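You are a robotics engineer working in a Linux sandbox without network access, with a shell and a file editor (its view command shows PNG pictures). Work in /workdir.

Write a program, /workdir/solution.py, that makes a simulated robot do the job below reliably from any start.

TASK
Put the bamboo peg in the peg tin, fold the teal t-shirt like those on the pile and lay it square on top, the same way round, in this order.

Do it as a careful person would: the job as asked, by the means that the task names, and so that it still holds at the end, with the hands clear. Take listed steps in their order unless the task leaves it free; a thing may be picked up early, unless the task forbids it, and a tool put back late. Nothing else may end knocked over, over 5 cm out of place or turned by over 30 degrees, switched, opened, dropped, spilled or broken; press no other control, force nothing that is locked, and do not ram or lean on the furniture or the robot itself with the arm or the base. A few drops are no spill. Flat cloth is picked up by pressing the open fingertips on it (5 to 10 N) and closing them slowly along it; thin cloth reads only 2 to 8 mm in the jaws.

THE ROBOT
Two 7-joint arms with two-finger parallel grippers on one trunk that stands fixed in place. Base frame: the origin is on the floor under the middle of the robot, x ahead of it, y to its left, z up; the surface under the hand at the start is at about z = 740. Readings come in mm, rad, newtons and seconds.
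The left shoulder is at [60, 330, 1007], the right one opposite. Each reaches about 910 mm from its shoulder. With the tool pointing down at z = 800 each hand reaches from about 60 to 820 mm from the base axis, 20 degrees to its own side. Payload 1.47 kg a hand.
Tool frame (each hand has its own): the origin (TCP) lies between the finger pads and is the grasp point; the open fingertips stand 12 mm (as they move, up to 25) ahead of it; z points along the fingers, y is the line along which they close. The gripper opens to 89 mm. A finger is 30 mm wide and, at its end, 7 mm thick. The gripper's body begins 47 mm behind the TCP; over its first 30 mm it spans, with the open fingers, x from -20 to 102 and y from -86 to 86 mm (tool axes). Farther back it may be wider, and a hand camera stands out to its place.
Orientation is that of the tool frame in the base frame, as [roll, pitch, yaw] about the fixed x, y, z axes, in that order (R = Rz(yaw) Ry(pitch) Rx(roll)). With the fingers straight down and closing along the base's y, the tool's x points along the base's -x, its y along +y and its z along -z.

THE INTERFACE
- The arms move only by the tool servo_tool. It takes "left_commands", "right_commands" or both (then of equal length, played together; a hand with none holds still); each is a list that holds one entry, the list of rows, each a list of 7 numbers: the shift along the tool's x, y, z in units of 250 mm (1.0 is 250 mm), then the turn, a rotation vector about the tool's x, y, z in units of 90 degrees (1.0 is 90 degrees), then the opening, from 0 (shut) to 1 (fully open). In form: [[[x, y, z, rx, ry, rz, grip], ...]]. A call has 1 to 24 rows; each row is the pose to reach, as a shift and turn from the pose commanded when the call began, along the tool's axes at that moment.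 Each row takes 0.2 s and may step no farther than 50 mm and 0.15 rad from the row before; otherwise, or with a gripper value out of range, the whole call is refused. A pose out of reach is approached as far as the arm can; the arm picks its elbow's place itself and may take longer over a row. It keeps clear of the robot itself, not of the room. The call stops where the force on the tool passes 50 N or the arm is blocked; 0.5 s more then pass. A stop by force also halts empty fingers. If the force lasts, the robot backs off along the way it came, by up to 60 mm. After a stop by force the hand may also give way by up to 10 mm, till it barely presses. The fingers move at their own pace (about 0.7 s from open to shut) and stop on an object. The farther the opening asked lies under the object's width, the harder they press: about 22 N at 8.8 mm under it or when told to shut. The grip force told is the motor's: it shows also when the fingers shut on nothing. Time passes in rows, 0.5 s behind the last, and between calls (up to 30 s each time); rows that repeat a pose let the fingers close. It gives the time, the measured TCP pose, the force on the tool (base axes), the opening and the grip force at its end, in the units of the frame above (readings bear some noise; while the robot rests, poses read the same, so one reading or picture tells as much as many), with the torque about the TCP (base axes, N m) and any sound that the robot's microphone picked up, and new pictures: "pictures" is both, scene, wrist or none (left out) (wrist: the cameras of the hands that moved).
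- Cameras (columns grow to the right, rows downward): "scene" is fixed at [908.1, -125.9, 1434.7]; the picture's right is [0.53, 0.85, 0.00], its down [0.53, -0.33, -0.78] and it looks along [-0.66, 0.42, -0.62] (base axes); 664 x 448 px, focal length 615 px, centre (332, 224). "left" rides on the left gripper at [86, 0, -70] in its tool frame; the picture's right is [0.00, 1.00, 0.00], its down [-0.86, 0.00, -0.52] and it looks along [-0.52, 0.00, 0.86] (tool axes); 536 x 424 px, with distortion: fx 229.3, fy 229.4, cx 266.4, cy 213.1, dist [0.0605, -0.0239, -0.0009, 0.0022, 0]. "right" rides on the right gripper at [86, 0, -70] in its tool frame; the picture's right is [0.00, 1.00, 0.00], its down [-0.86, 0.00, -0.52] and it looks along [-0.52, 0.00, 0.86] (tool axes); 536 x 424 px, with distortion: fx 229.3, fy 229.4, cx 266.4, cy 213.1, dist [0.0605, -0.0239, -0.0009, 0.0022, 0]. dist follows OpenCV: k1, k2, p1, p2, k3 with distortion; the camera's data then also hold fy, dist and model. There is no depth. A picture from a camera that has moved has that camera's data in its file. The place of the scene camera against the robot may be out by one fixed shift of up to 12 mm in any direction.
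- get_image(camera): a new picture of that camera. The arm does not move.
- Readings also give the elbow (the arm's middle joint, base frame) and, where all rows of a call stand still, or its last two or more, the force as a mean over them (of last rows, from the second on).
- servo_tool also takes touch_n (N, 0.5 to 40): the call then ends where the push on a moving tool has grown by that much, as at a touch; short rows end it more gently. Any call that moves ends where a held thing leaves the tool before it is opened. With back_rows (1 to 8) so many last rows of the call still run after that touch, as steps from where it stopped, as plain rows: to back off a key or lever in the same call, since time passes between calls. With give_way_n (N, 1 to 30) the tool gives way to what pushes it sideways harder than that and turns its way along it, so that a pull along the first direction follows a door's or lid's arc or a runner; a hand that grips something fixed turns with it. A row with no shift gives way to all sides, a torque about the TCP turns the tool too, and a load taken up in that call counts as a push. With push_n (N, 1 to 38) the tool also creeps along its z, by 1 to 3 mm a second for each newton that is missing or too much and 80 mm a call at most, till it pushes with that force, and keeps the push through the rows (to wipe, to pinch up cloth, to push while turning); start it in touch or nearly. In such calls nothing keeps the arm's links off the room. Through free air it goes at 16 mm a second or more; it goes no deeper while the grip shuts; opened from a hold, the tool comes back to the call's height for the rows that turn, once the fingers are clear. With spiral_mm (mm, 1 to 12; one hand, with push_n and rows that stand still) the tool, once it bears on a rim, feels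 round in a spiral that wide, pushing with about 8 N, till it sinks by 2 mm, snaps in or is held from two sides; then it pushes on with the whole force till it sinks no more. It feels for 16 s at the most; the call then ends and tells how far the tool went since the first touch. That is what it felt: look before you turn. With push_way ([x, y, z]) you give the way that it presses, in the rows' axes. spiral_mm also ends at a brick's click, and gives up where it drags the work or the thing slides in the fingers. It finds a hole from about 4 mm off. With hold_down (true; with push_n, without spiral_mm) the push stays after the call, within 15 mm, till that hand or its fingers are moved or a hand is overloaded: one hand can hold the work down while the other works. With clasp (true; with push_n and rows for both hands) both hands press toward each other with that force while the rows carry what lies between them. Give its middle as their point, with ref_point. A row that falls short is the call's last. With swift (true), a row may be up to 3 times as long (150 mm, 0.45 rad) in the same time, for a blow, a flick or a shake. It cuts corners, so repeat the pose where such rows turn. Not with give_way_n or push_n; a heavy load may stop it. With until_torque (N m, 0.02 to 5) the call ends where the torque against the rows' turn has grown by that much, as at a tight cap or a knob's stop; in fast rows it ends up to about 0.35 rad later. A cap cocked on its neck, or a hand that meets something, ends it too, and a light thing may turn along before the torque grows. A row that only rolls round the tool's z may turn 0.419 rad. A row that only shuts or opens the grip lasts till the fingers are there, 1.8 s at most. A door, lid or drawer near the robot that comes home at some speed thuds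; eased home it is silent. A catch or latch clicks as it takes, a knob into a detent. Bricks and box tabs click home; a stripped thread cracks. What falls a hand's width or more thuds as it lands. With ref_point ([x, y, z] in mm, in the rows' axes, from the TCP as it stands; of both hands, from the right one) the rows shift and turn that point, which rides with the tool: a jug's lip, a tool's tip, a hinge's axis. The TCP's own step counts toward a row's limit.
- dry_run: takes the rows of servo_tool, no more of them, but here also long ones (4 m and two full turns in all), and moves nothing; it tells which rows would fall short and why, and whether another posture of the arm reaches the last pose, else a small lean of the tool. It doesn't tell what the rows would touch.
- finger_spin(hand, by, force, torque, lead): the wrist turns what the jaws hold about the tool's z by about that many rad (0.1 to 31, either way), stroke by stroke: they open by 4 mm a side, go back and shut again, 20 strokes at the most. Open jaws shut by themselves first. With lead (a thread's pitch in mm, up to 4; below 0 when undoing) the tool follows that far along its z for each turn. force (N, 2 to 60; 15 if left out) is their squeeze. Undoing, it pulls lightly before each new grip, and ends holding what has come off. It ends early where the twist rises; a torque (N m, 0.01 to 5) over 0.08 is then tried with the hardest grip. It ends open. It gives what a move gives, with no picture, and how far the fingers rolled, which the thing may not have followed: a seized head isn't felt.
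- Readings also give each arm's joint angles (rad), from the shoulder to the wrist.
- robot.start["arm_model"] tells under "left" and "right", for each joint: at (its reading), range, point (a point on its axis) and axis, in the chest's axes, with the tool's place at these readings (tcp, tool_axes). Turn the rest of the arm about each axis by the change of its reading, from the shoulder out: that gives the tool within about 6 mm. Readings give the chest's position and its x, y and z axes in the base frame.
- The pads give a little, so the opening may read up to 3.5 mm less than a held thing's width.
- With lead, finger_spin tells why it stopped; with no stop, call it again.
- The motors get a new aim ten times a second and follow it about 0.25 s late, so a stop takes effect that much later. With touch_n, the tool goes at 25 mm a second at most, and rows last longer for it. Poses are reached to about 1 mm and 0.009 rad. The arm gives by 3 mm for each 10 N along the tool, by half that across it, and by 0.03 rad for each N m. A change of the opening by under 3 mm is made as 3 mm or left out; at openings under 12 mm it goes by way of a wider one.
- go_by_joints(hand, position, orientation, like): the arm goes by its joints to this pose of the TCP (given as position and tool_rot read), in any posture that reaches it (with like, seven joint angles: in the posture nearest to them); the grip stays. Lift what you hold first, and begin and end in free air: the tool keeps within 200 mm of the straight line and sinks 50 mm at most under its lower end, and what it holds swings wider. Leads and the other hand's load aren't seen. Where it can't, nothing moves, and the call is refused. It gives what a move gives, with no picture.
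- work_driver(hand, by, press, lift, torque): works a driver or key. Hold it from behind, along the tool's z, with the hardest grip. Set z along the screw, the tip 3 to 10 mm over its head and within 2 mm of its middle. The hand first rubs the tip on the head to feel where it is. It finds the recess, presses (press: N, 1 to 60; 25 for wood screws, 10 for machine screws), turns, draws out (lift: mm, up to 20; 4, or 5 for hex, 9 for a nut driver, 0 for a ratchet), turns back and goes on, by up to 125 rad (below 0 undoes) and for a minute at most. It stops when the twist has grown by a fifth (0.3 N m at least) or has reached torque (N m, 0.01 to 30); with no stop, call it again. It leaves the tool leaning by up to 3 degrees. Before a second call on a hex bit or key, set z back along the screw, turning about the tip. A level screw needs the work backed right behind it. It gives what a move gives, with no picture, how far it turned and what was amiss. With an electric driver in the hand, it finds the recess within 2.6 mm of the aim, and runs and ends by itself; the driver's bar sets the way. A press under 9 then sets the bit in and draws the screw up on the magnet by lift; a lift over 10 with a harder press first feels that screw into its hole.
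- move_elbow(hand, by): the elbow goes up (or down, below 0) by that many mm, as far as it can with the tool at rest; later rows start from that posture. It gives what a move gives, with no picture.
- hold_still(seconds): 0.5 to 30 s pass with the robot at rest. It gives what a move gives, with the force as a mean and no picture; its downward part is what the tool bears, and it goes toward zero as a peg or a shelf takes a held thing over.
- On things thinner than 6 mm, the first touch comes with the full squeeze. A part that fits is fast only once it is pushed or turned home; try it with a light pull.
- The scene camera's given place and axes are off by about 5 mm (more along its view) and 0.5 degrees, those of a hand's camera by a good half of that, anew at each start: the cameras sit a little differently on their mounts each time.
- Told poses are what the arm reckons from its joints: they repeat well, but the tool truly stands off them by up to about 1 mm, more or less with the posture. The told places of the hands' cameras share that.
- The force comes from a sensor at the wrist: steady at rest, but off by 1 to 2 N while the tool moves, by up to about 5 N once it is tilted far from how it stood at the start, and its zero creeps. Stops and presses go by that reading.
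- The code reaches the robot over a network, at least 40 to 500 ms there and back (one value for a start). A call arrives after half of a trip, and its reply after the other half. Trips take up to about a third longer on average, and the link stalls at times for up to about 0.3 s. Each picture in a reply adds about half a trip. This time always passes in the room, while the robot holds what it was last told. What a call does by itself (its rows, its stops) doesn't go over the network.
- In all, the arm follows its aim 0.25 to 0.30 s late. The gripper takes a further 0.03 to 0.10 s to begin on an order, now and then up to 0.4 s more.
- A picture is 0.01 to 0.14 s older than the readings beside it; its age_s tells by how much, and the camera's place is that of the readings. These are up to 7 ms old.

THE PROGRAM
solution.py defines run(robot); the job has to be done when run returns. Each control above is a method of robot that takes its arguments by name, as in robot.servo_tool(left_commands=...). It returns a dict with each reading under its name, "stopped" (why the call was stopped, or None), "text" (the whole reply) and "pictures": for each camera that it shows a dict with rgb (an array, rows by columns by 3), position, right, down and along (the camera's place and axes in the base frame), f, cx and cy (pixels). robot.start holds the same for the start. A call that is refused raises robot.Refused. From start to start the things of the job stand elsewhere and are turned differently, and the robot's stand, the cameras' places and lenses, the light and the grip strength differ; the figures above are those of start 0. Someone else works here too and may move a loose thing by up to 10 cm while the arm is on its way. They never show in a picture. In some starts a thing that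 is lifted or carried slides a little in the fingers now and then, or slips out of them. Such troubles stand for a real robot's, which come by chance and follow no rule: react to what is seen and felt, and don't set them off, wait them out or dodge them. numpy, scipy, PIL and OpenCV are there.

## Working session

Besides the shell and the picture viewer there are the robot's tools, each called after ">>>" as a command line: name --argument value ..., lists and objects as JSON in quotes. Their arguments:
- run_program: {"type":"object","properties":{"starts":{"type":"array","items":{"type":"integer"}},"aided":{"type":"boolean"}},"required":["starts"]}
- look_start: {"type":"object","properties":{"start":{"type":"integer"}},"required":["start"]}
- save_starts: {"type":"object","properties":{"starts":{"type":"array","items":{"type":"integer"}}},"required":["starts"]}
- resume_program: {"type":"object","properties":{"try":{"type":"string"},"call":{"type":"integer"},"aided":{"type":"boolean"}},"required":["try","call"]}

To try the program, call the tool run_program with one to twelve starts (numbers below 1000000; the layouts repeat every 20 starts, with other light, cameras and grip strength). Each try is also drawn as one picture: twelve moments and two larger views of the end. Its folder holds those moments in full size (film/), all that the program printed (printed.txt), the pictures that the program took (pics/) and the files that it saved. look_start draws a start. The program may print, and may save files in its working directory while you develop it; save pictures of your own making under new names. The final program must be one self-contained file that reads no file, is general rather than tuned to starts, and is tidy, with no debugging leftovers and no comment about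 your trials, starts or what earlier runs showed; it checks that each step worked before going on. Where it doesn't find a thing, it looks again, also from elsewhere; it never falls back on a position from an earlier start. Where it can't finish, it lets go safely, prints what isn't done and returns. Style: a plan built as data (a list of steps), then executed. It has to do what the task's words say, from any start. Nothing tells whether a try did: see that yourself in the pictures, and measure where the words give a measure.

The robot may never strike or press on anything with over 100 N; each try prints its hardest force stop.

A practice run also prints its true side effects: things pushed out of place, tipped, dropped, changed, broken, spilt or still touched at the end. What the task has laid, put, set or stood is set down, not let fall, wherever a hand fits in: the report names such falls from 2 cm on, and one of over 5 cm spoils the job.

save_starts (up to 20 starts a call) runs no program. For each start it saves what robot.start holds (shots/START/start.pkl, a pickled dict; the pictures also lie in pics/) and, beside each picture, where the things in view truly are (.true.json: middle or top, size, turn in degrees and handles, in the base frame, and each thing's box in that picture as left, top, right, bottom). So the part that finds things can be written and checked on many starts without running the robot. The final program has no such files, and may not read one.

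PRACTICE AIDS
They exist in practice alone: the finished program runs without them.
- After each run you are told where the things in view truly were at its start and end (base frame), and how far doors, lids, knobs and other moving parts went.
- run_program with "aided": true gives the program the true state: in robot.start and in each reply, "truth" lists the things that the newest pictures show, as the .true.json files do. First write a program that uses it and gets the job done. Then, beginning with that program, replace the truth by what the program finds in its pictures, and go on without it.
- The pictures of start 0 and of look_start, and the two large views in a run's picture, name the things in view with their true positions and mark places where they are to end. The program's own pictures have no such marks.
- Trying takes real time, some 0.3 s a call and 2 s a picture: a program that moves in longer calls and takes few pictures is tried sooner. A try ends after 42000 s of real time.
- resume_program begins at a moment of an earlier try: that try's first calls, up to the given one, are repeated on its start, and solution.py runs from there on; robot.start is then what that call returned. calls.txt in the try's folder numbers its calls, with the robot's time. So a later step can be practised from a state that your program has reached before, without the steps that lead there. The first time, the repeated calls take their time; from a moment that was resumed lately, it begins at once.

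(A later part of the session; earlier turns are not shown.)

```bash
mkdir -p /workdir/dev; cd /workdir; cat > dev/lib0.py <<'E'
import time, pickle, json
import numpy as np, cv2
from scipy.spatial.transform import Rotation as Rot
HANDS=('left','right')
DOWN=np.diag([-1.,1.,-1.])
def rz(a): return Rot.from_euler('z',a,degrees=True).as_matrix()
def ry(a): return Rot.from_euler('y',a,degrees=True).as_matrix()
def rx(a): return Rot.from_euler('x',a,degrees=True).as_matrix()
def down(yaw=0,pitch=0,roll=0): return rz(yaw)@ry(pitch)@rx(roll)@DOWN
class Bot:
    def __init__(s,robot):
        s.r=robot; s.last=robot.start; s.n=0
        s.grip={h:min(1.,robot.start[h+'_grip_width']/88.8) for h in HANDS}
        for h in HANDS:
            if s.grip[h]<0.15: s.grip[h]=0.
        s.t0=time.time(); s.log=[]
    def pos(s,h): return np.array(s.last[h+'_position'],float)
    def rot(s,h): return Rot.from_euler('xyz',s.last[h+'_tool_rot']).as_matrix()
    def say(s,tag):
        L=s.last
        print(f"[{tag}] t={L['time']:.1f} wall={time.time()-s.t0:.0f} stop={L['stopped']}",*[f"{h[0]}:{np.round(s.pos(h))} F{L[h+'_force']} w{L[h+'_grip_width']}" for h in HANDS],flush=True)
    def truth(s,name='teal t-shirt'):
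        tr=s.last.get('truth') or []
        if isinstance(tr,dict): tr=tr.get('things',tr)
        for t in tr:
            if t['name']==name and 'centre' in t: return t
    def move(s,left=None,right=None,speed=45.,turn=0.14,tag='',hold=0,**kw):
        ways={h:w for h,w in (('left',left),('right',right)) if w is not None}
        ways={h:(w if isinstance(w,list) else [w]) for h,w in ways.items()}
        n=max(len(w) for w in ways.values())
        cur={h:(s.pos(h),s.rot(h),s.grip[h]) for h in ways}
        rows={h:[] for h in ways}
        for i in range(n):
            nxt={}
            k=1
            for h,w in ways.items():
                p,R,g=w[min(i,len(w)-1)]
                p=cur[h][0] if p is None else np.array(p,float); R=cur[h][1] if R is None else R; g=cur[h][2] if g is None else g
                nxt[h]=(p,R,g)
                k=max(k,int(np.ceil(np.linalg.norm(p-cur[h][0])/speed)),int(np.ceil(Rot.from_matrix(cur[h][1].T@R).magnitude()/turn)))
            for h in ways:
                p0,R0,g0=cur[h]; p,R,g=nxt[h]; v=Rot.from_matrix(R0.T@R).as_rotvec()
                for j in range(1,k+1):
                    rows[h].append((p0+(p-p0)*j/k,R0@Rot.from_rotvec(v*j/k).as_matrix(),g))
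            cur=nxt
        for h in ways: rows[h]+= [rows[h][-1]]*hold
        return s.play(rows,tag,**kw)
    def play(s,rows,tag='',**kw):
        N=len(next(iter(rows.values())))
        pics=kw.pop('pictures',None)
        for a in range(0,N,24):
            cmd={}
            for h in rows:
                p0,R0=s.pos(h),s.rot(h)
                cmd[h+'_commands']=[[[*map(float,R0.T@(p-p0)/250),*map(float,Rot.from_matrix(R0.T@R).as_rotvec()/(np.pi/2)),float(g)] for p,R,g in rows[h][a:a+24]]]
                s.grip[h]=rows[h][a:a+24][-1][2]
            if pics and a+24>=N: cmd['pictures']=pics
            s.last=s.r.servo_tool(**cmd,**kw)
            s.say(tag)
            if s.last['stopped']: break
        s.keep(tag)
        return s.last
    def keep(s,tag):
        if s.last.get('pictures'):
            pickle.dump(s.last,open(f'obs_{s.n:03d}_{tag}.pkl','wb')); s.n+=1
            t=s.truth()
            if t: print('   shirt',{k:v for k,v in t.items() if k not in('box','name')})
    def snap(s,cam,tag=''):
        o=s.r.get_image(camera=cam)
        s.last={**s.last,**o}; s.keep(tag+'_'+cam)
        return o['pictures'][cam]
    def joints(s,h,p,R,tag='',**kw):
        s.last=s.r.go_by_joints(hand=h,position=[float(x) for x in p],orientation=[float(x) for x in Rot.from_matrix(R).as_euler('xyz')],**kw); s.say(tag)
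E
cat > dev/e1.py <<'E'
def run(robot):
    import os
    print(os.getcwd(), robot.start.keys()); print(robot.start.get('truth'))
    b=Bot(robot)
    c=np.array(b.truth()['centre'])
    b.move(left=([430,330,1200],down(0,25),1),right=([430,-130,1200],down(0,25),1),tag='look',pictures='both')
    print(b.last['text'])
    b.move(right=([430,-330,1100],down(0,0),1),left=([c[0],c[1],900],down(0),0.7),tag='above')
    b.move(left=([c[0],c[1],800],down(0),0.7),tag='down',speed=25,pictures='wrist')
    b.move(left=(None,None,0),tag='shut',pictures='wrist')
    print(b.last['text'])
    b.move(left=([480,c[1],1250],down(0),0),tag='lift',pictures='both')
    print(b.last['text'])
    Rh=np.array([[0,-1,0],[0,0,1],[-1,0,0]],float)
    b.move(right=([430,-280,1000],rx(59)@down(90),1),tag='side',pictures='both')
    print(b.last['text'])
E
cat dev/lib0.py dev/e1.py > solution.py
```

```text
(no output)
```

>>> run_program --starts '[4]' --aided true

```text
start 4: the program ran to its end; ended at 16 s after 6 calls; force stops 0; side effects: ts shirt is still touched; picture: runs/002_start4/film.png
truly, at the start (base frame, mm): bamboo peg middle [325.0, 427.0, 748.0], turned 99.0 degrees; peg tin top [441.0, 375.0, 744.0], turned 62.0 degrees; teal t-shirt middle [403.0, 114.0, 772.0], its own corners (two of the hem, then the upper outer ends) [[324.0, 110.0, 741.0], [396.0, 118.0, 741.0], [452.0, 16.0, 741.0], [348.0, 191.0, 741.0]], the middle of its top edge [487.0, 92.0, 745.0], 21% lying open; peg tin middle [441.0, 375.0, 760.0], turned 62.0 degrees; folded teal t-shirt middle [426.0, -201.0, 780.0], turned -77.0 degrees; folded teal t-shirt middle [439.0, -200.0, 759.0], turned -80.0 degrees; shirt board middle [433.0, -203.0, 744.0], turned -78.0 degrees
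truly, at the end (base frame, mm): bamboo peg middle [325.0, 427.0, 748.0], turned 99.0 degrees; peg tin top [441.0, 375.0, 744.0], turned 62.0 degrees; teal t-shirt middle [479.0, 116.0, 1174.0], its own corners (two of the hem, then the upper outer ends) [[415.0, 86.0, 1095.0], [453.0, 120.0, 1155.0], [554.0, 64.0, 1109.0], [419.0, 126.0, 1006.0]], the middle of its top edge [576.0, 119.0, 1152.0], 12% lying open; folded teal t-shirt middle [426.0, -201.0, 780.0], turned -77.0 degrees; folded teal t-shirt middle [439.0, -200.0, 759.0], turned -80.0 degrees; shirt board middle [433.0, -203.0, 744.0], turned -78.0 degrees
.1, 0.0, 0.1] w88.8
   shirt {'centre': [479.0, 117.0, 1175.0], 'corners': [[415.0, 154.0, 1190.0], [394.0, 77.0, 1152.0], [565.0, 57.0, 1115.0], [580.0, 137.0, 1157.0]], 'top_z': 1269.0, 'own_corners': [[415.0, 86.0, 1096.0], [453.0, 121.0, 1155.0], [555.0, 66.0, 1109.0], [418.0, 126.0, 1006.0]], 'lies_open': 0.13, 'neck': [575.0, 122.0, 1152.0]}
time: 12.7
left_position: [480.1, 116.6, 1249.5]
left_tool_rot: [-3.138, 0.0, -3.141]
left_force: [0.0, -0.3, -0.7]
left_torque: [0.04, -0.01, 0.02]
left_grip_width: 10.8
left_grasp_force: 26.4
left_joint angles: [-2.157, -0.934, 0.766, 0.782, 1.564, 2.55, 3.063]
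left_elbow: [208.1, 172.8, 1212.1]
right_position: [429.1, -330.4, 1099.9]
right_tool_rot: [3.14, -0.009, -3.14]
right_force: [-0.1, 0.0, 0.1]
right_torque: [-0.01, -0.01, 0.0]
right_grip_width: 88.8
right_grasp_force: 0.1
right_joint angles: [0.295, -0.368, -0.236, 2.012, -0.082, 1.497, -3.061]
right_elbow: [7.7, -359.0, 1298.9]
left joints allow a turn about the tool's z of: [6.109, 0.0]
chest position: [0.0, -0.1, 1007.0]
chest axes: [[1.0, -0.0001, -0.0001], [0.0001, 1.0, 0.0], [0.0001, 0.0, 1.0]]
[side] t=15.6 wall=347 stop=None l:[ 480.  115. 1250.] F[-0.1, -0.2, -0.7] w10.8 r:[ 430. -299. 1039.] F[-1.2, -0.1, -0.2] w88.8
   shirt {'centre': [479.0, 116.0, 1174.0], 'corners': [[415.0, 153.0, 1190.0], [394.0, 77.0, 1152.0], [563.0, 53.0, 1115.0], [581.0, 133.0, 1156.0]], 'top_z': 1269.0, 'own_corners': [[415.0, 87.0, 1095.0], [453.0, 120.0, 1155.0], [554.0, 63.0, 1109.0], [420.0, 127.0, 1005.0]], 'lies_open': 0.12, 'neck': [576.0, 118.0, 1152.0]}
time: 15.6
left_position: [480.4, 115.3, 1249.5]
left_tool_rot: [-3.138, 0.0, -3.141]
left_force: [-0.1, -0.2, -0.7]
left_torque: [0.04, -0.01, 0.03]
left_grip_width: 10.8
left_grasp_force: 25.8
left_joint angles: [-2.157, -0.934, 0.77, 0.778, 1.564, 2.548, 3.067]
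left_elbow: [208.1, 172.8, 1212.1]
right_position: [429.9, -298.8, 1038.9]
right_tool_rot: [2.887, 0.625, -2.318]
right_force: [-1.2, -0.1, -0.2]
right_torque: [0.02, -0.15, -0.1]
right_grip_width: 88.8
right_grasp_force: 0.1
right_joint angles: [1.763, -2.018, -0.771, 2.325, -1.122, 1.806, -3.061]
right_elbow: [149.9, -598.1, 915.1]
right hand out of reach, approached as far as the arm can: row 9 (row 9: joint 2, 7 at its end (1 is at the shoulder); short by 9.0 mm and 0.14 rad)
right joints allow a turn about the tool's z of: [6.283, 0.0]
chest position: [-0.1, -0.1, 1007.0]
chest axes: [[1.0, 0.0001, 0.0], [-0.0001, 1.0, 0.0], [0.0, 0.0, 1.0]]
```

```bash
cd /workdir; ls -R runs | head -50; grep -E '^\[|shirt \{|^/' runs/002_start4/printed.txt | cut -c1-330; head -c 2500 runs/002_start4/printed.txt; cat runs/002_start4/calls.txt
```

```text
runs:
002_start4

runs/002_start4:
calls.txt
film
film.png
obs_000_look.pkl
obs_001_down.pkl
obs_002_shut.pkl
obs_003_lift.pkl
obs_004_side.pkl
pics
printed.txt
solution.py

runs/002_start4/film:
00_0s.png
01_0s.png
02_2s.png
03_2s.png
04_9s.png
05_9s.png
06_13s.png
07_13s.png
08_16s.png
09_16s.png
10_16s.png
11_16s.png

runs/002_start4/pics:
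000_left.json
000_left.png
000_right.json
000_right.png
000_scene.json
000_scene.png
001_left.json
001_left.png
001_right.json
001_right.png
001_scene.json
001_scene.png
003_left.json
003_left.png
004_left.json
004_left.png
006_left.json
006_left.png
006_scene.json
/workdir/runs/002_start4 dict_keys(['stopped', 'text', 'time', 'left_position', 'left_tool_rot', 'left_force', 'left_torque', 'left_grip_width', 'left_grasp_force', 'left_joint angles', 'left_elbow', 'right_position', 'right_tool_rot', 'right_force', 'right_torque', 'right_grip_width', 'right_grasp_force', 'right_joint angles', 
[{'name': 'bamboo peg', 'centre': [325.0, 427.0, 748.0], 'size': [80.0, 18.0, 16.0], 'yaw': 99.0, 'tilt': 0, 'foot_top_z': [740.0, 756.0]}, {'name': 'peg tin', 'top': [441.0, 375.0, 744.0], 'size': [114.0, 80.0], 'yaw': 62.0}, {'name': 'teal t-shirt', 'centre': [403.0, 114.0, 772.0], 'corners': [[332.0, 214.0, 743.0], [302.0, 16
[look] t=2.3 wall=10 stop=None l:[ 430.  331. 1200.] F[0.6, -0.8, -0.2] w88.8 r:[ 430. -130. 1200.] F[-0.6, 0.5, -0.4] w88.8
   shirt {'centre': [403.0, 114.0, 772.0], 'corners': [[332.0, 214.0, 743.0], [302.0, 165.0, 744.0], [450.0, -4.0, 748.0], [502.0, 70.0, 742.0]], 'top_z': 851.0, 'own_corners': [[324.0, 110.0, 741.0], [396.0, 118.0, 741.0], [452.0, 16.0, 741.0], [348.0, 191.0, 741.0]], 'lies_open': 0.21, 'neck': [487.0, 92.0, 745.0]}
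[above] t=5.3 wall=17 stop=None l:[402. 115. 900.] F[0.1, 0.1, 0.1] w62.0 r:[ 429. -331. 1100.] F[-0.2, 0.0, 0.1] w88.8
[down] t=6.8 wall=51 stop=None l:[403. 113. 800.] F[0.1, -0.4, 0.7] w62.0 r:[ 429. -330. 1100.] F[0.0, 0.2, 0.0] w88.8
   shirt {'centre': [402.0, 117.0, 764.0], 'corners': [[332.0, 214.0, 744.0], [301.0, 165.0, 744.0], [451.0, -3.0, 749.0], [503.0, 70.0, 742.0]], 'top_z': 814.0, 'own_corners': [[324.0, 110.0, 741.0], [396.0, 117.0, 741.0], [452.0, 16.0, 741.0], [348.0, 191.0, 741.0]], 'lies_open': 0.21, 'neck': [487.0, 91.0, 745.0]}
[shut] t=9.0 wall=137 stop=None l:[402. 113. 800.] F[0.0, -0.3, 0.6] w10.8 r:[ 429. -330. 1100.] F[-0.2, 0.0, -0.1] w88.8
   shirt {'centre': [402.0, 119.0, 764.0], 'corners': [[332.0, 214.0, 743.0], [299.0, 118.0, 741.0], [455.0, 4.0, 745.0], [503.0, 97.0, 743.0]], 'top_z': 820.0, 'own_corners': [[322.0, 111.0, 741.0], [396.0, 116.0, 741.0], [450.0, 17.0, 741.0], [348.0, 191.0, 741.0]], 'lies_open': 0.19, 'neck': [489.0, 91.0, 745.0]}
[lift] t=12.7 wall=272 stop=None l:[ 480.  117. 1250.] F[0.0, -0.3, -0.7] w10.8 r:[ 429. -330. 1100.] F[-0.1, 0.0, 0.1] w88.8
   shirt {'centre': [479.0, 117.0, 1175.0], 'corners': [[415.0, 154.0, 1190.0], [394.0, 77.0, 1152.0], [565.0, 57.0, 1115.0], [580.0, 137.0, 1157.0]], 'top_z': 1269.0, 'own_corners': [[415.0, 86.0, 1096.0], [453.0, 121.0, 1155.0], [555.0, 66.0, 1109.0], [418.0, 126.0, 1006.0]], 'lies_open': 0.13, 'neck': [575.0, 122.0, 1152.0]}
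[side] t=15.6 wall=347 stop=None l:[ 480.  115. 1250.] F[-0.1, -0.2, -0.7] w10.8 r:[ 430. -299. 1039.] F[-1.2, -0.1, -0.2] w88.8
   shirt {'centre': [479.0, 116.0, 1174.0], 'corners': [[415.0, 153.0, 1190.0], [394.0, 77.0, 1152.0], [563.0, 53.0, 1115.0], [581.0, 133.0, 1156.0]], 'top_z': 1269.0, 'own_corners': [[415.0, 87.0, 1095.0], [453.0, 120.0, 1155.0], [554.0, 63.0, 1109.0], [420.0, 127.0, 1005.0]], 'lies_open': 0.12, 'neck': [576.0, 118.0, 1152.0]}
/workdir/runs/002_start4 dict_keys(['stopped', 'text', 'time', 'left_position', 'left_tool_rot', 'left_force', 'left_torque', 'left_grip_width', 'left_grasp_force', 'left_joint angles', 'left_elbow', 'right_position', 'right_tool_rot', 'right_force', 'right_torque', 'right_grip_width', 'right_grasp_force', 'right_joint angles', 'right_elbow', 'chest position', 'chest axes', 'truth', 'pictures', 'arm_model'])
[{'name': 'bamboo peg', 'centre': [325.0, 427.0, 748.0], 'size': [80.0, 18.0, 16.0], 'yaw': 99.0, 'tilt': 0, 'foot_top_z': [740.0, 756.0]}, {'name': 'peg tin', 'top': [441.0, 375.0, 744.0], 'size': [114.0, 80.0], 'yaw': 62.0}, {'name': 'teal t-shirt', 'centre': [403.0, 114.0, 772.0], 'corners': [[332.0, 214.0, 743.0], [302.0, 165.0, 744.0], [450.0, -4.0, 748.0], [502.0, 70.0, 742.0]], 'top_z': 851.0, 'own_corners': [[324.0, 110.0, 741.0], [396.0, 118.0, 741.0], [452.0, 16.0, 741.0], [348.0, 191.0, 741.0]], 'lies_open': 0.21, 'neck': [487.0, 92.0, 745.0]}, {'name': 'peg tin', 'centre': [441.0, 375.0, 760.0], 'size': [125.0, 90.0, 40.0], 'yaw': 62.0, 'tilt': 0, 'foot_top_z': [740.0, 780.0]}, {'name': 'folded teal t-shirt', 'centre': [426.0, -201.0, 780.0], 'size': [189.0, 229.0, 21.0], 'yaw': -77.0, 'tilt': 0, 'foot_top_z': [770.0, 791.0]}, {'name': 'folded teal t-shirt', 'centre': [439.0, -200.0, 759.0], 'size': [189.0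, 229.0, 21.0], 'yaw': -80.0, 'tilt': 0, 'foot_top_z': [747.0, 771.0]}, {'name': 'shirt board', 'centre': [433.0, -203.0, 744.0], 'size': [210.0, 260.0, 9.0], 'yaw': -78.0, 'tilt': 0, 'foot_top_z': [740.0, 749.0]}]
[look] t=2.3 wall=10 stop=None l:[ 430.  331. 1200.] F[0.6, -0.8, -0.2] w88.8 r:[ 430. -130. 1200.] F[-0.6, 0.5, -0.4] w88.8
   shirt {'centre': [403.0, 114.0, 772.0], 'corners': [[332.0, 214.0, 743.0], [302.0, 165.0, 744.0], [450.0, -4.0, 748.0], [502.0, 70.0, 742.0]], 'top_z': 851.0, 'own_corners': [[324.0, 110.0, 741.0], [396.0, 118.0, 741.0], [452.0, 16.0, 741.0], [348.0, 191.0, 741.0]], 'lies_open': 0.21, 'neck': [487.0, 92.0, 745.0]}
time: 2.3
left_position: [430.2, 330.6, 1200.0]
left_tool_rot: [-3.138, -0.433, 3.14]
left_force: [0.6, -0.8, -0.2]
left_torque: [0.11, 0.08, -0.04]
left_grip_width: 88.8
left_grasp_force: 0.2
left_joint angles: [-2.173, -0.393, 1.758, 1.131, 0.265, 2.323, 2.805]
left_elbow: [170.9, 260.0, 1273.9]
right_position: [430.1, -129.9, 1200.4]
right_tool_rot: [3.14, -0.431, -3.141]
right_force: [-0.6, 0.5, -0.4]
right_torque: [-0.06, -0.06, 0.03]
right_grip_width: 88.8
right_grasp_force: 0.1
right_jo1 2.3 s servo_tool
2 5.3 s servo_tool
3 6.8 s servo_tool
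4 9.0 s servo_tool
5 12.7 s servo_tool
6 15.6 s servo_tool
```

View /workdir/runs/002_start4/film.png

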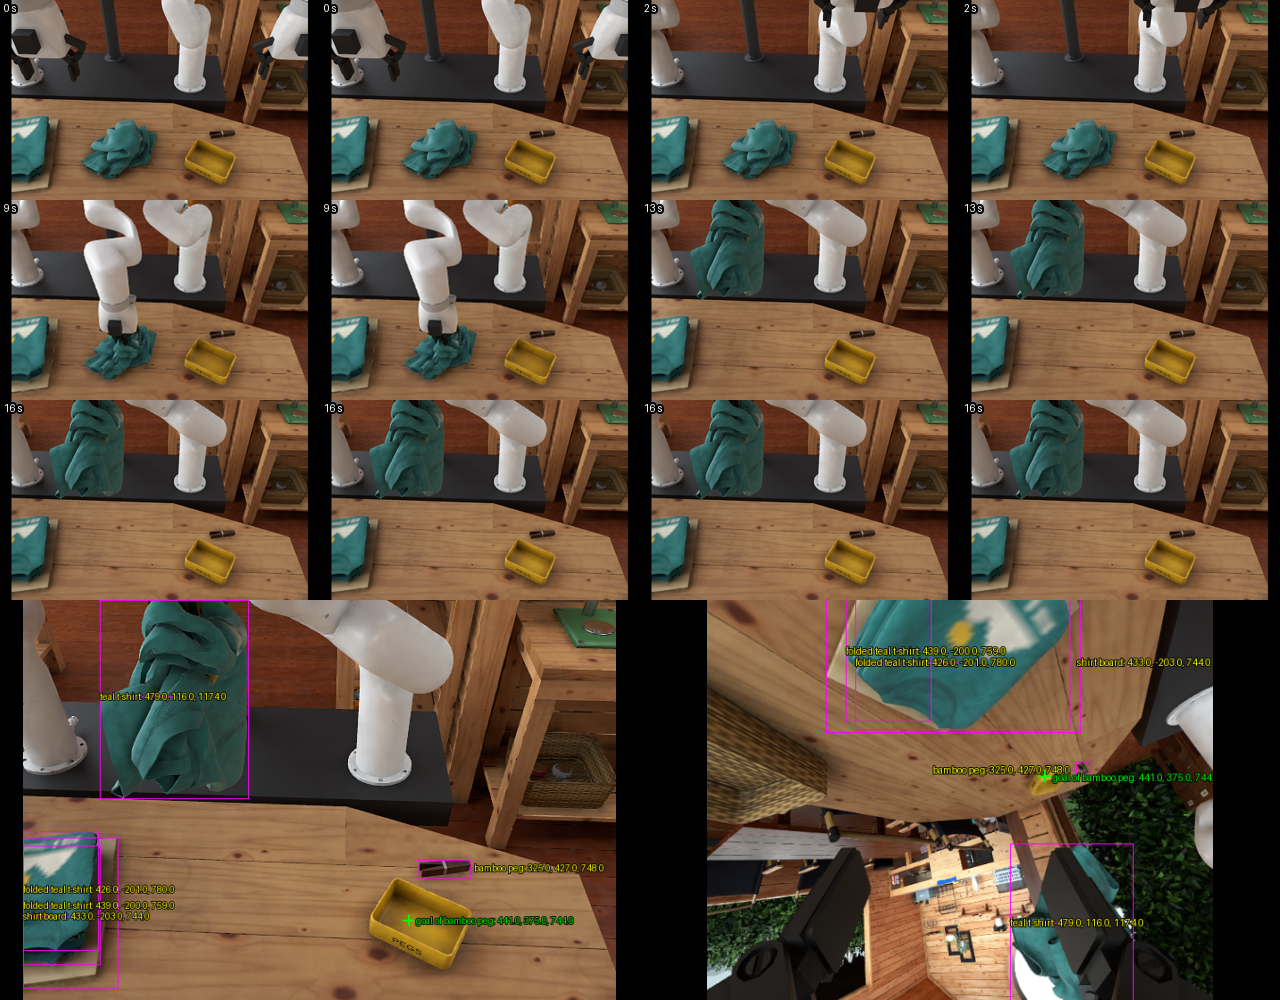

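```bash
cd /workdir; cat > dev/vis.py <<'E'
import numpy as np, cv2, pickle
def project(pic,P):
    P=np.asarray(P,float); d=P-np.asarray(pic['position'])
    z=d@np.asarray(pic['along']); zz=np.maximum(z,1e-3)
    x=d@np.asarray(pic['right'])/zz; y=d@np.asarray(pic['down'])/zz
    ok=z>1
    if 'dist' in pic:
        k1,k2,p1,p2,k3=pic['dist']; r2=x*x+y*y; ok=ok&(r2<3.0)
        g=1+k1*r2+k2*r2*r2+k3*r2**3
        x,y=x*g+2*p1*x*y+p2*(r2+2*x*x),y*g+p1*(r2+2*y*y)+2*p2*x*y
    u=pic['f']*x+pic['cx']; v=pic.get('fy',pic['f'])*y+pic['cy']
    return np.where(ok,u,-1e4),np.where(ok,v,-1e4)
def ortho(pic,z=740,xr=(150,950),yr=(-600,700),res=1.):
    xs=np.arange(xr[1],xr[0],-res); ys=np.arange(yr[1],yr[0],-res)
    X,Y=np.meshgrid(xs,ys,indexing='ij')
    u,v=project(pic,np.stack([X,Y,np.full_like(X,z,dtype=float)],-1))
    return cv2.remap(np.ascontiguousarray(pic['rgb'][:,:,::-1]),u.astype('f4'),v.astype('f4'),cv2.INTER_CUBIC)
def grid(im,xr,yr,res=1.,step=100):
    for x in range(int(np.ceil(xr[0]/step))*step,xr[1],step):
        r=int((xr[1]-x)/res); cv2.line(im,(0,r),(12,r),(255,255,255),1); cv2.putText(im,str(x),(14,r+4),0,0.4,(255,255,255),1)
        for y in range(int(np.ceil(yr[0]/step))*step,yr[1],step):
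            cv2.drawMarker(im,(int((yr[1]-y)/res),r),(255,255,255),cv2.MARKER_CROSS,5)
    for y in range(int(np.ceil(yr[0]/step))*step,yr[1],step):
        c=int((yr[1]-y)/res); cv2.putText(im,str(y),(c-12,12),0,0.4,(255,255,255),1)
    return im
def load(p): return pickle.load(open(p,'rb'))
E
cat > /tmp/a.py <<'E'
import sys; sys.path.insert(0,'dev')
from vis import *
o=load('runs/002_start4/obs_000_look.pkl')
xr=(150,950); yr=(-650,750)
a=ortho(o['pictures']['left'],xr=xr,yr=yr); b=ortho(o['pictures']['right'],xr=xr,yr=yr)
im=b.copy(); im[:,:550]=a[:,:550]
cv2.imwrite('v/a.jpg',grid(im,xr,yr))
cv2.imwrite('v/b.jpg',np.hstack([o['pictures'][c]['rgb'][:,:,::-1] for c in ('left','right')]))
E
python3 /tmp/a.py
```

```text
(no output)
```

View /workdir/v/a.jpg

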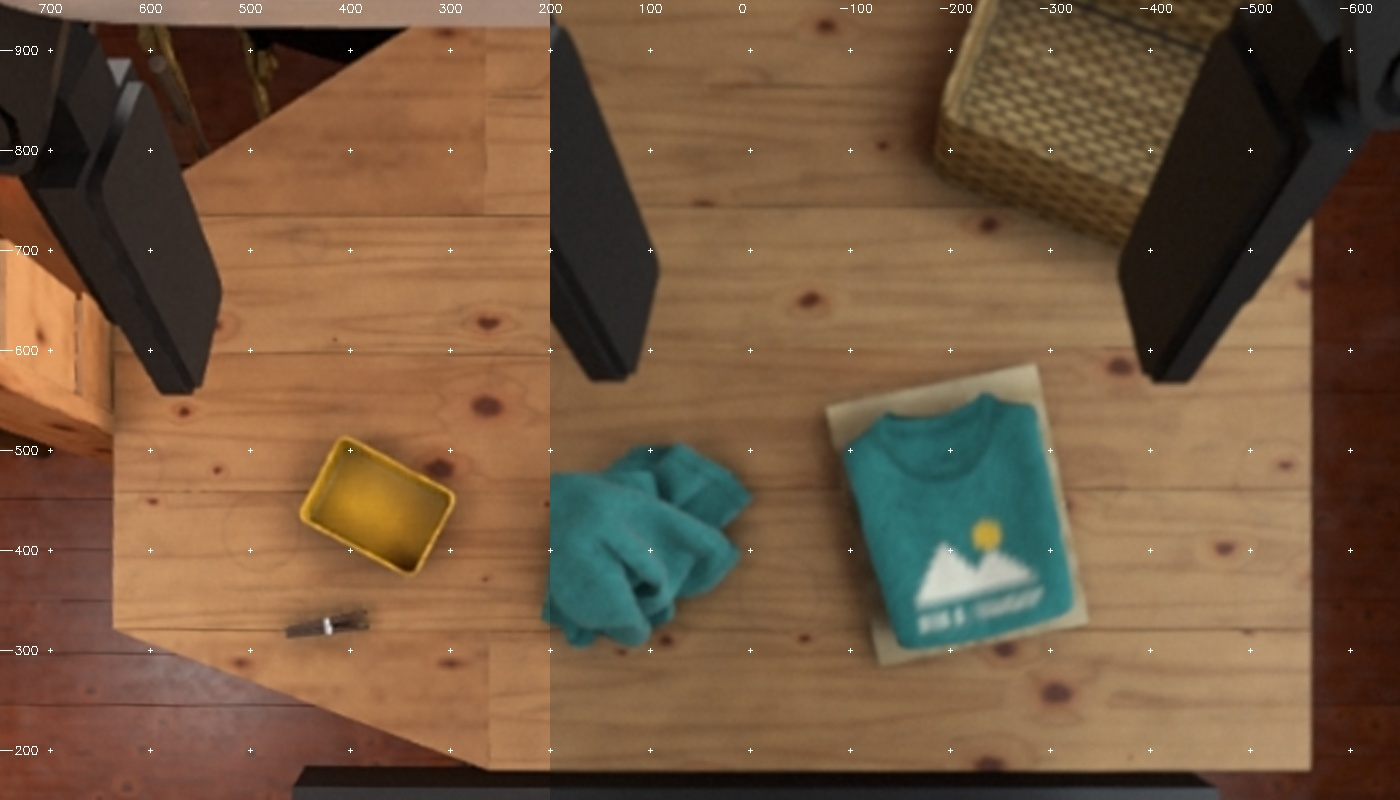

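```bash
cd /workdir; cat > dev/kin.py <<'E'
import numpy as np, pickle
from scipy.spatial.transform import Rotation as Rot
from lib0 import *
S=pickle.load(open('/workdir/shots/0/start.pkl','rb'))
def rod(a,t):
    K=np.array([[0,-a[2],a[1]],[a[2],0,-a[0]],[-a[1],a[0],0]]); return np.eye(3)+np.sin(t)*K+(1-np.cos(t))*K@K
class Kin:
    def __init__(s,h,S=S):
        m=S['arm_model'][h]; s.at=np.array(m['at']); s.rng=np.array(m['range']); s.pt=np.array(m['point'])+[0,0,1007]; s.ax=np.array(m['axis']); s.ax/=np.linalg.norm(s.ax,axis=1)[:,None]
        s.tcp=np.array(m['tcp'])+[0,0,1007]; s.R=np.array(m['tool_axes']).T
    def fk(s,q):
        R=np.eye(3); t=np.zeros(3); P=[];A=[]
        for i in range(7):
            P.append(R@s.pt[i]+t); A.append(R@s.ax[i])
            Ri=rod(s.ax[i],q[i]-s.at[i]); t=t+R@(s.pt[i]-Ri@s.pt[i]); R=R@Ri
        return R@s.tcp+t,R@s.R,np.array(P),np.array(A)
    def ik(s,p,R,q,it=60):
        q=np.array(q,float)
        for k in range(it):
            p0,R0,P,A=s.fk(q)
            e=np.r_[(p-p0)/300,Rot.from_matrix(R@R0.T).as_rotvec()]
            if np.abs(e).max()<2e-3: return q,True
            n=np.linalg.norm(e); e=e*min(1,0.3/n)
            J=np.vstack([np.cross(A,p0-P).T/300,A.T])
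            for _ in range(3):
                dq=J.T@np.linalg.solve(J@J.T+1e-3*np.eye(6),e)
                bad=((q+dq<s.rng[:,0])|(q+dq>s.rng[:,1]))&(np.abs(J).sum(0)>0)
                if not bad.any(): break
                J[:,bad]=0
            q=np.clip(q+dq,s.rng[:,0],s.rng[:,1])
        return q,False
E
cat > /tmp/a.py <<'E'
import sys; sys.path.insert(0,'dev')
from kin import *
np.set_printoptions(precision=2,suppress=True,linewidth=200)
for h,sg in (('left',1),('right',-1)):
    K=Kin(h); q0=K.at
    print(h,K.fk(q0)[0])
    for p in ([450,sg*330,760],[450,sg*100,760],[450,-sg*100,760],[250,sg*100,760],[700,sg*100,760],[450,sg*100,1200]):
        q,ok=K.ik(np.array(p,float),down(sg*90),q0,200)
        out=[]
        for dirn in (-1,1):
            qq=q.copy(); y=sg*90
            while True:
                q2,ok2=K.ik(np.array(p,float),down(y+dirn*10),qq)
                if not ok2 or abs(q2[6])>3.04 or abs(y)>500: break
                qq=q2; y+=dirn*10
            out.append(y)
        print(p,ok,q,out)
K=Kin('left')
for name,R in (('down',down(90)),('tilt45 toward -y',rx(-45)@down(180)),('horiz -y',rx(-90)@down(180))):
  print(name)
  for z in (760,1000,1200,1300,1400,1500,1600):
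    row=[]
    for y in (330,150,0,-150,-300):
        best=0
        for x in range(300,950,25):
            if any(K.ik(np.array([x,y,z],float),R,q,100)[1] for q in (K.at,[0,0.3,0,1.2,0,1,0])): best=x
        row.append(best)
    print(z,row)
E
python3 /tmp/a.py
```

```text
left [ 305.2  403.9 1032. ]
[450, 330, 760] False [-2.39 -0.36  2.62  2.58  1.9   0.09  3.05] [90, 90]
[450, 100, 760] True [-0.17  1.09  1.16  1.76  2.02 -1.12  2.95] [-260, 130]
[450, -100, 760] False [ 0.61  1.57  1.57  0.56  1.57 -1.57  2.74] [90, 90]
[250, 100, 760] False [-1.47 -1.72  1.48  3.03  1.53  2.01  2.85] [90, 90]
[700, 100, 760] False [-2.63 -1.16  2.94  0.65  3.05 -1.12  2.06] [90, 90]
[450, 100, 1200] False [-2.23 -1.6   0.22  1.66  0.73  2.69  2.9 ] [90, 90]
right [ 390.1   35.6 1090.2]
[450, -330, 760] True [ 0.31  0.18 -0.29  2.54  0.12  0.43 -1.66] [-400, 30]
[450, -100, 760] True [ 0.63  0.32 -0.09  2.31  0.06  0.51 -1.08] [-370, 70]
[450, 100, 760] True [ 0.89  0.65 -0.06  1.76  0.05  0.73 -0.77] [-340, 80]
[250, -100, 760] True [ 0.66 -0.07  0.23  2.86  0.05  0.35 -0.72] [-350, 40]
[700, -100, 760] True [ 0.48  1.   -0.22  1.15  0.21  1.02 -1.33] [-360, 40]
[450, -100, 1200] True [ 0.62  0.02 -0.08  1.34  0.    1.78 -1.04] [-350, 60]
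down
760 [775, 750, 700, 600, 400]
1000 [725, 700, 650, 525, 300]
1200 [600, 575, 500, 325, 0]
1300 [475, 450, 325, 0, 0]
1400 [0, 0, 0, 0, 0]
1500 [0, 0, 0, 0, 0]
1600 [0, 0, 0, 0, 0]
tilt45 toward -y
760 [750, 775, 750, 700, 600]
1000 [725, 750, 725, 675, 575]
1200 [625, 675, 650, 600, 475]
1300 [550, 600, 575, 500, 375]
1400 [425, 475, 450, 375, 0]
1500 [0, 0, 0, 0, 0]
1600 [0, 0, 0, 0, 0]
horiz -y
760 [675, 725, 725, 675, 600]
1000 [725, 775, 775, 725, 650]
1200 [700, 750, 750, 700, 625]
1300 [650, 700, 700, 675, 575]
1400 [600, 650, 650, 600, 500]
1500 [500, 575, 575, 525, 400]
1600 [375, 450, 450, 375, 0]
```

```bash
cd /workdir; cat > dev/h1.py <<'E'
import os
def startno(): return int(os.getcwd().split('start')[-1].split('_')[0])
def turn_to(b,h,p,y0,y1,g,pitch=0,**kw):
    n=max(1,int(np.ceil(abs(y1-y0)/80)))
    p0=b.pos(h); p=np.array(p,float)
    return [(p0+(p-p0)*(i+1)/n,down(y0+(y1-y0)*(i+1)/n,pitch),g) for i in range(n)]
def pinch(b,h,xy,g,z0=775,push=7):
    b.move(**{h:([xy[0],xy[1],z0],None,g)},tag='pre',speed=40,pictures='wrist')
    b.move(**{h:([xy[0],xy[1],745],None,g)},tag='touch',speed=5,touch_n=4)
    p,R=b.pos(h),b.rot(h)
    b.play({h:[(p,R,max(0,g*(1-(i+1)/6))) for i in range(8)]},tag='close',push_n=push,pictures='wrist')
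def shake(b,h,amp=60,n=3,axis=(0,0,1)):
    p,R=b.pos(h),b.rot(h); a=np.array(axis)*amp
    rows=[]
    for i in range(n): rows+=[(p-a,R,0),(p-a,R,0),(p,R,0),(p,R,0)]
    b.play({h:rows},tag='shake',swift=True,pictures='both')
VIEW=rx(62)@down(-270)
E
cat > dev/e2.py <<'E'
def run(robot):
    b=Bot(robot); s=startno()
    T=b.truth(); c=np.array(T['centre']); oc=np.array(T['own_corners'])
    if s==5:
        b.move(left=([560,200,900],down(0),1),tag='cal')
        for g in (1,.75,.5,.25,0):
            b.move(left=([600,250,780],down(0),g),tag='cal',hold=3)
            b.move(left=([600,250,740],down(0),g),tag='caltouch',speed=2,touch_n=3)
            b.last=robot.hold_still(seconds=0.5); print(g,b.last['left_position'],b.last['left_force'],b.last['left_grip_width'])
        b.move(left=([560,250,950],down(0),1),tag='cal')
    b.move(right=turn_to(b,'right',[450,-330,1100],0,-270,1),tag='rturn')
    b.move(right=([470,-300,1150],VIEW,1),tag='rview')
    if s==5: xy,yaw,g=(452,c[1]-96),90,0.55
    if s==9: xy,yaw,g=(oc[0][0]-2,oc[0][1]),180,0.5
    if s==4: xy,yaw,g=(487,c[1]-22),180,0.5
    if s==11: xy,yaw,g=(c[0],c[1]),90,0.35
    b.move(left=turn_to(b,'left',[xy[0],xy[1],920],0,yaw,g),tag='above',pictures='both')
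    if s==11:
        b.move(left=([xy[0],xy[1],845],None,g),tag='down',pictures='wrist')
        b.move(left=(None,None,0),tag='close',pictures='wrist')
    else: pinch(b,'left',xy,g)
    b.move(left=[([xy[0],xy[1],1000],down(yaw),0),([480,100,1460],rx(-70)@down(yaw),0)],tag='lift',speed=49,pictures='both')
    b.snap('right','hang')
    shake(b,'left',100,2)
    b.snap('right','hang')
    print(b.last['text'])
    b.move(left=[([680,100,1200],rx(-40)@down(yaw),0),([680,100,1000],rx(-20)@down(yaw),0),([500,100,830],down(yaw),0),([250,100,790],down(yaw),0)],right=([450,-200,1200],rx(-10)@down(-270),1),tag='lay',speed=49,pictures='both')
    b.move(left=[(None,None,0.6),([250,100,800],None,0.6),([330,330,1000],None,1)],right=[(None,None,1),(None,None,1),([450,0,1200],rx(-20)@down(-270),1)],tag='away',pictures='both')
    b.last=robot.hold_still(seconds=1); b.say('hold')
    b.last=robot.hold_still(seconds=1); b.say('hold')
E
cat dev/lib0.py dev/h1.py dev/e2.py > solution.py
```

```text
(no output)
```

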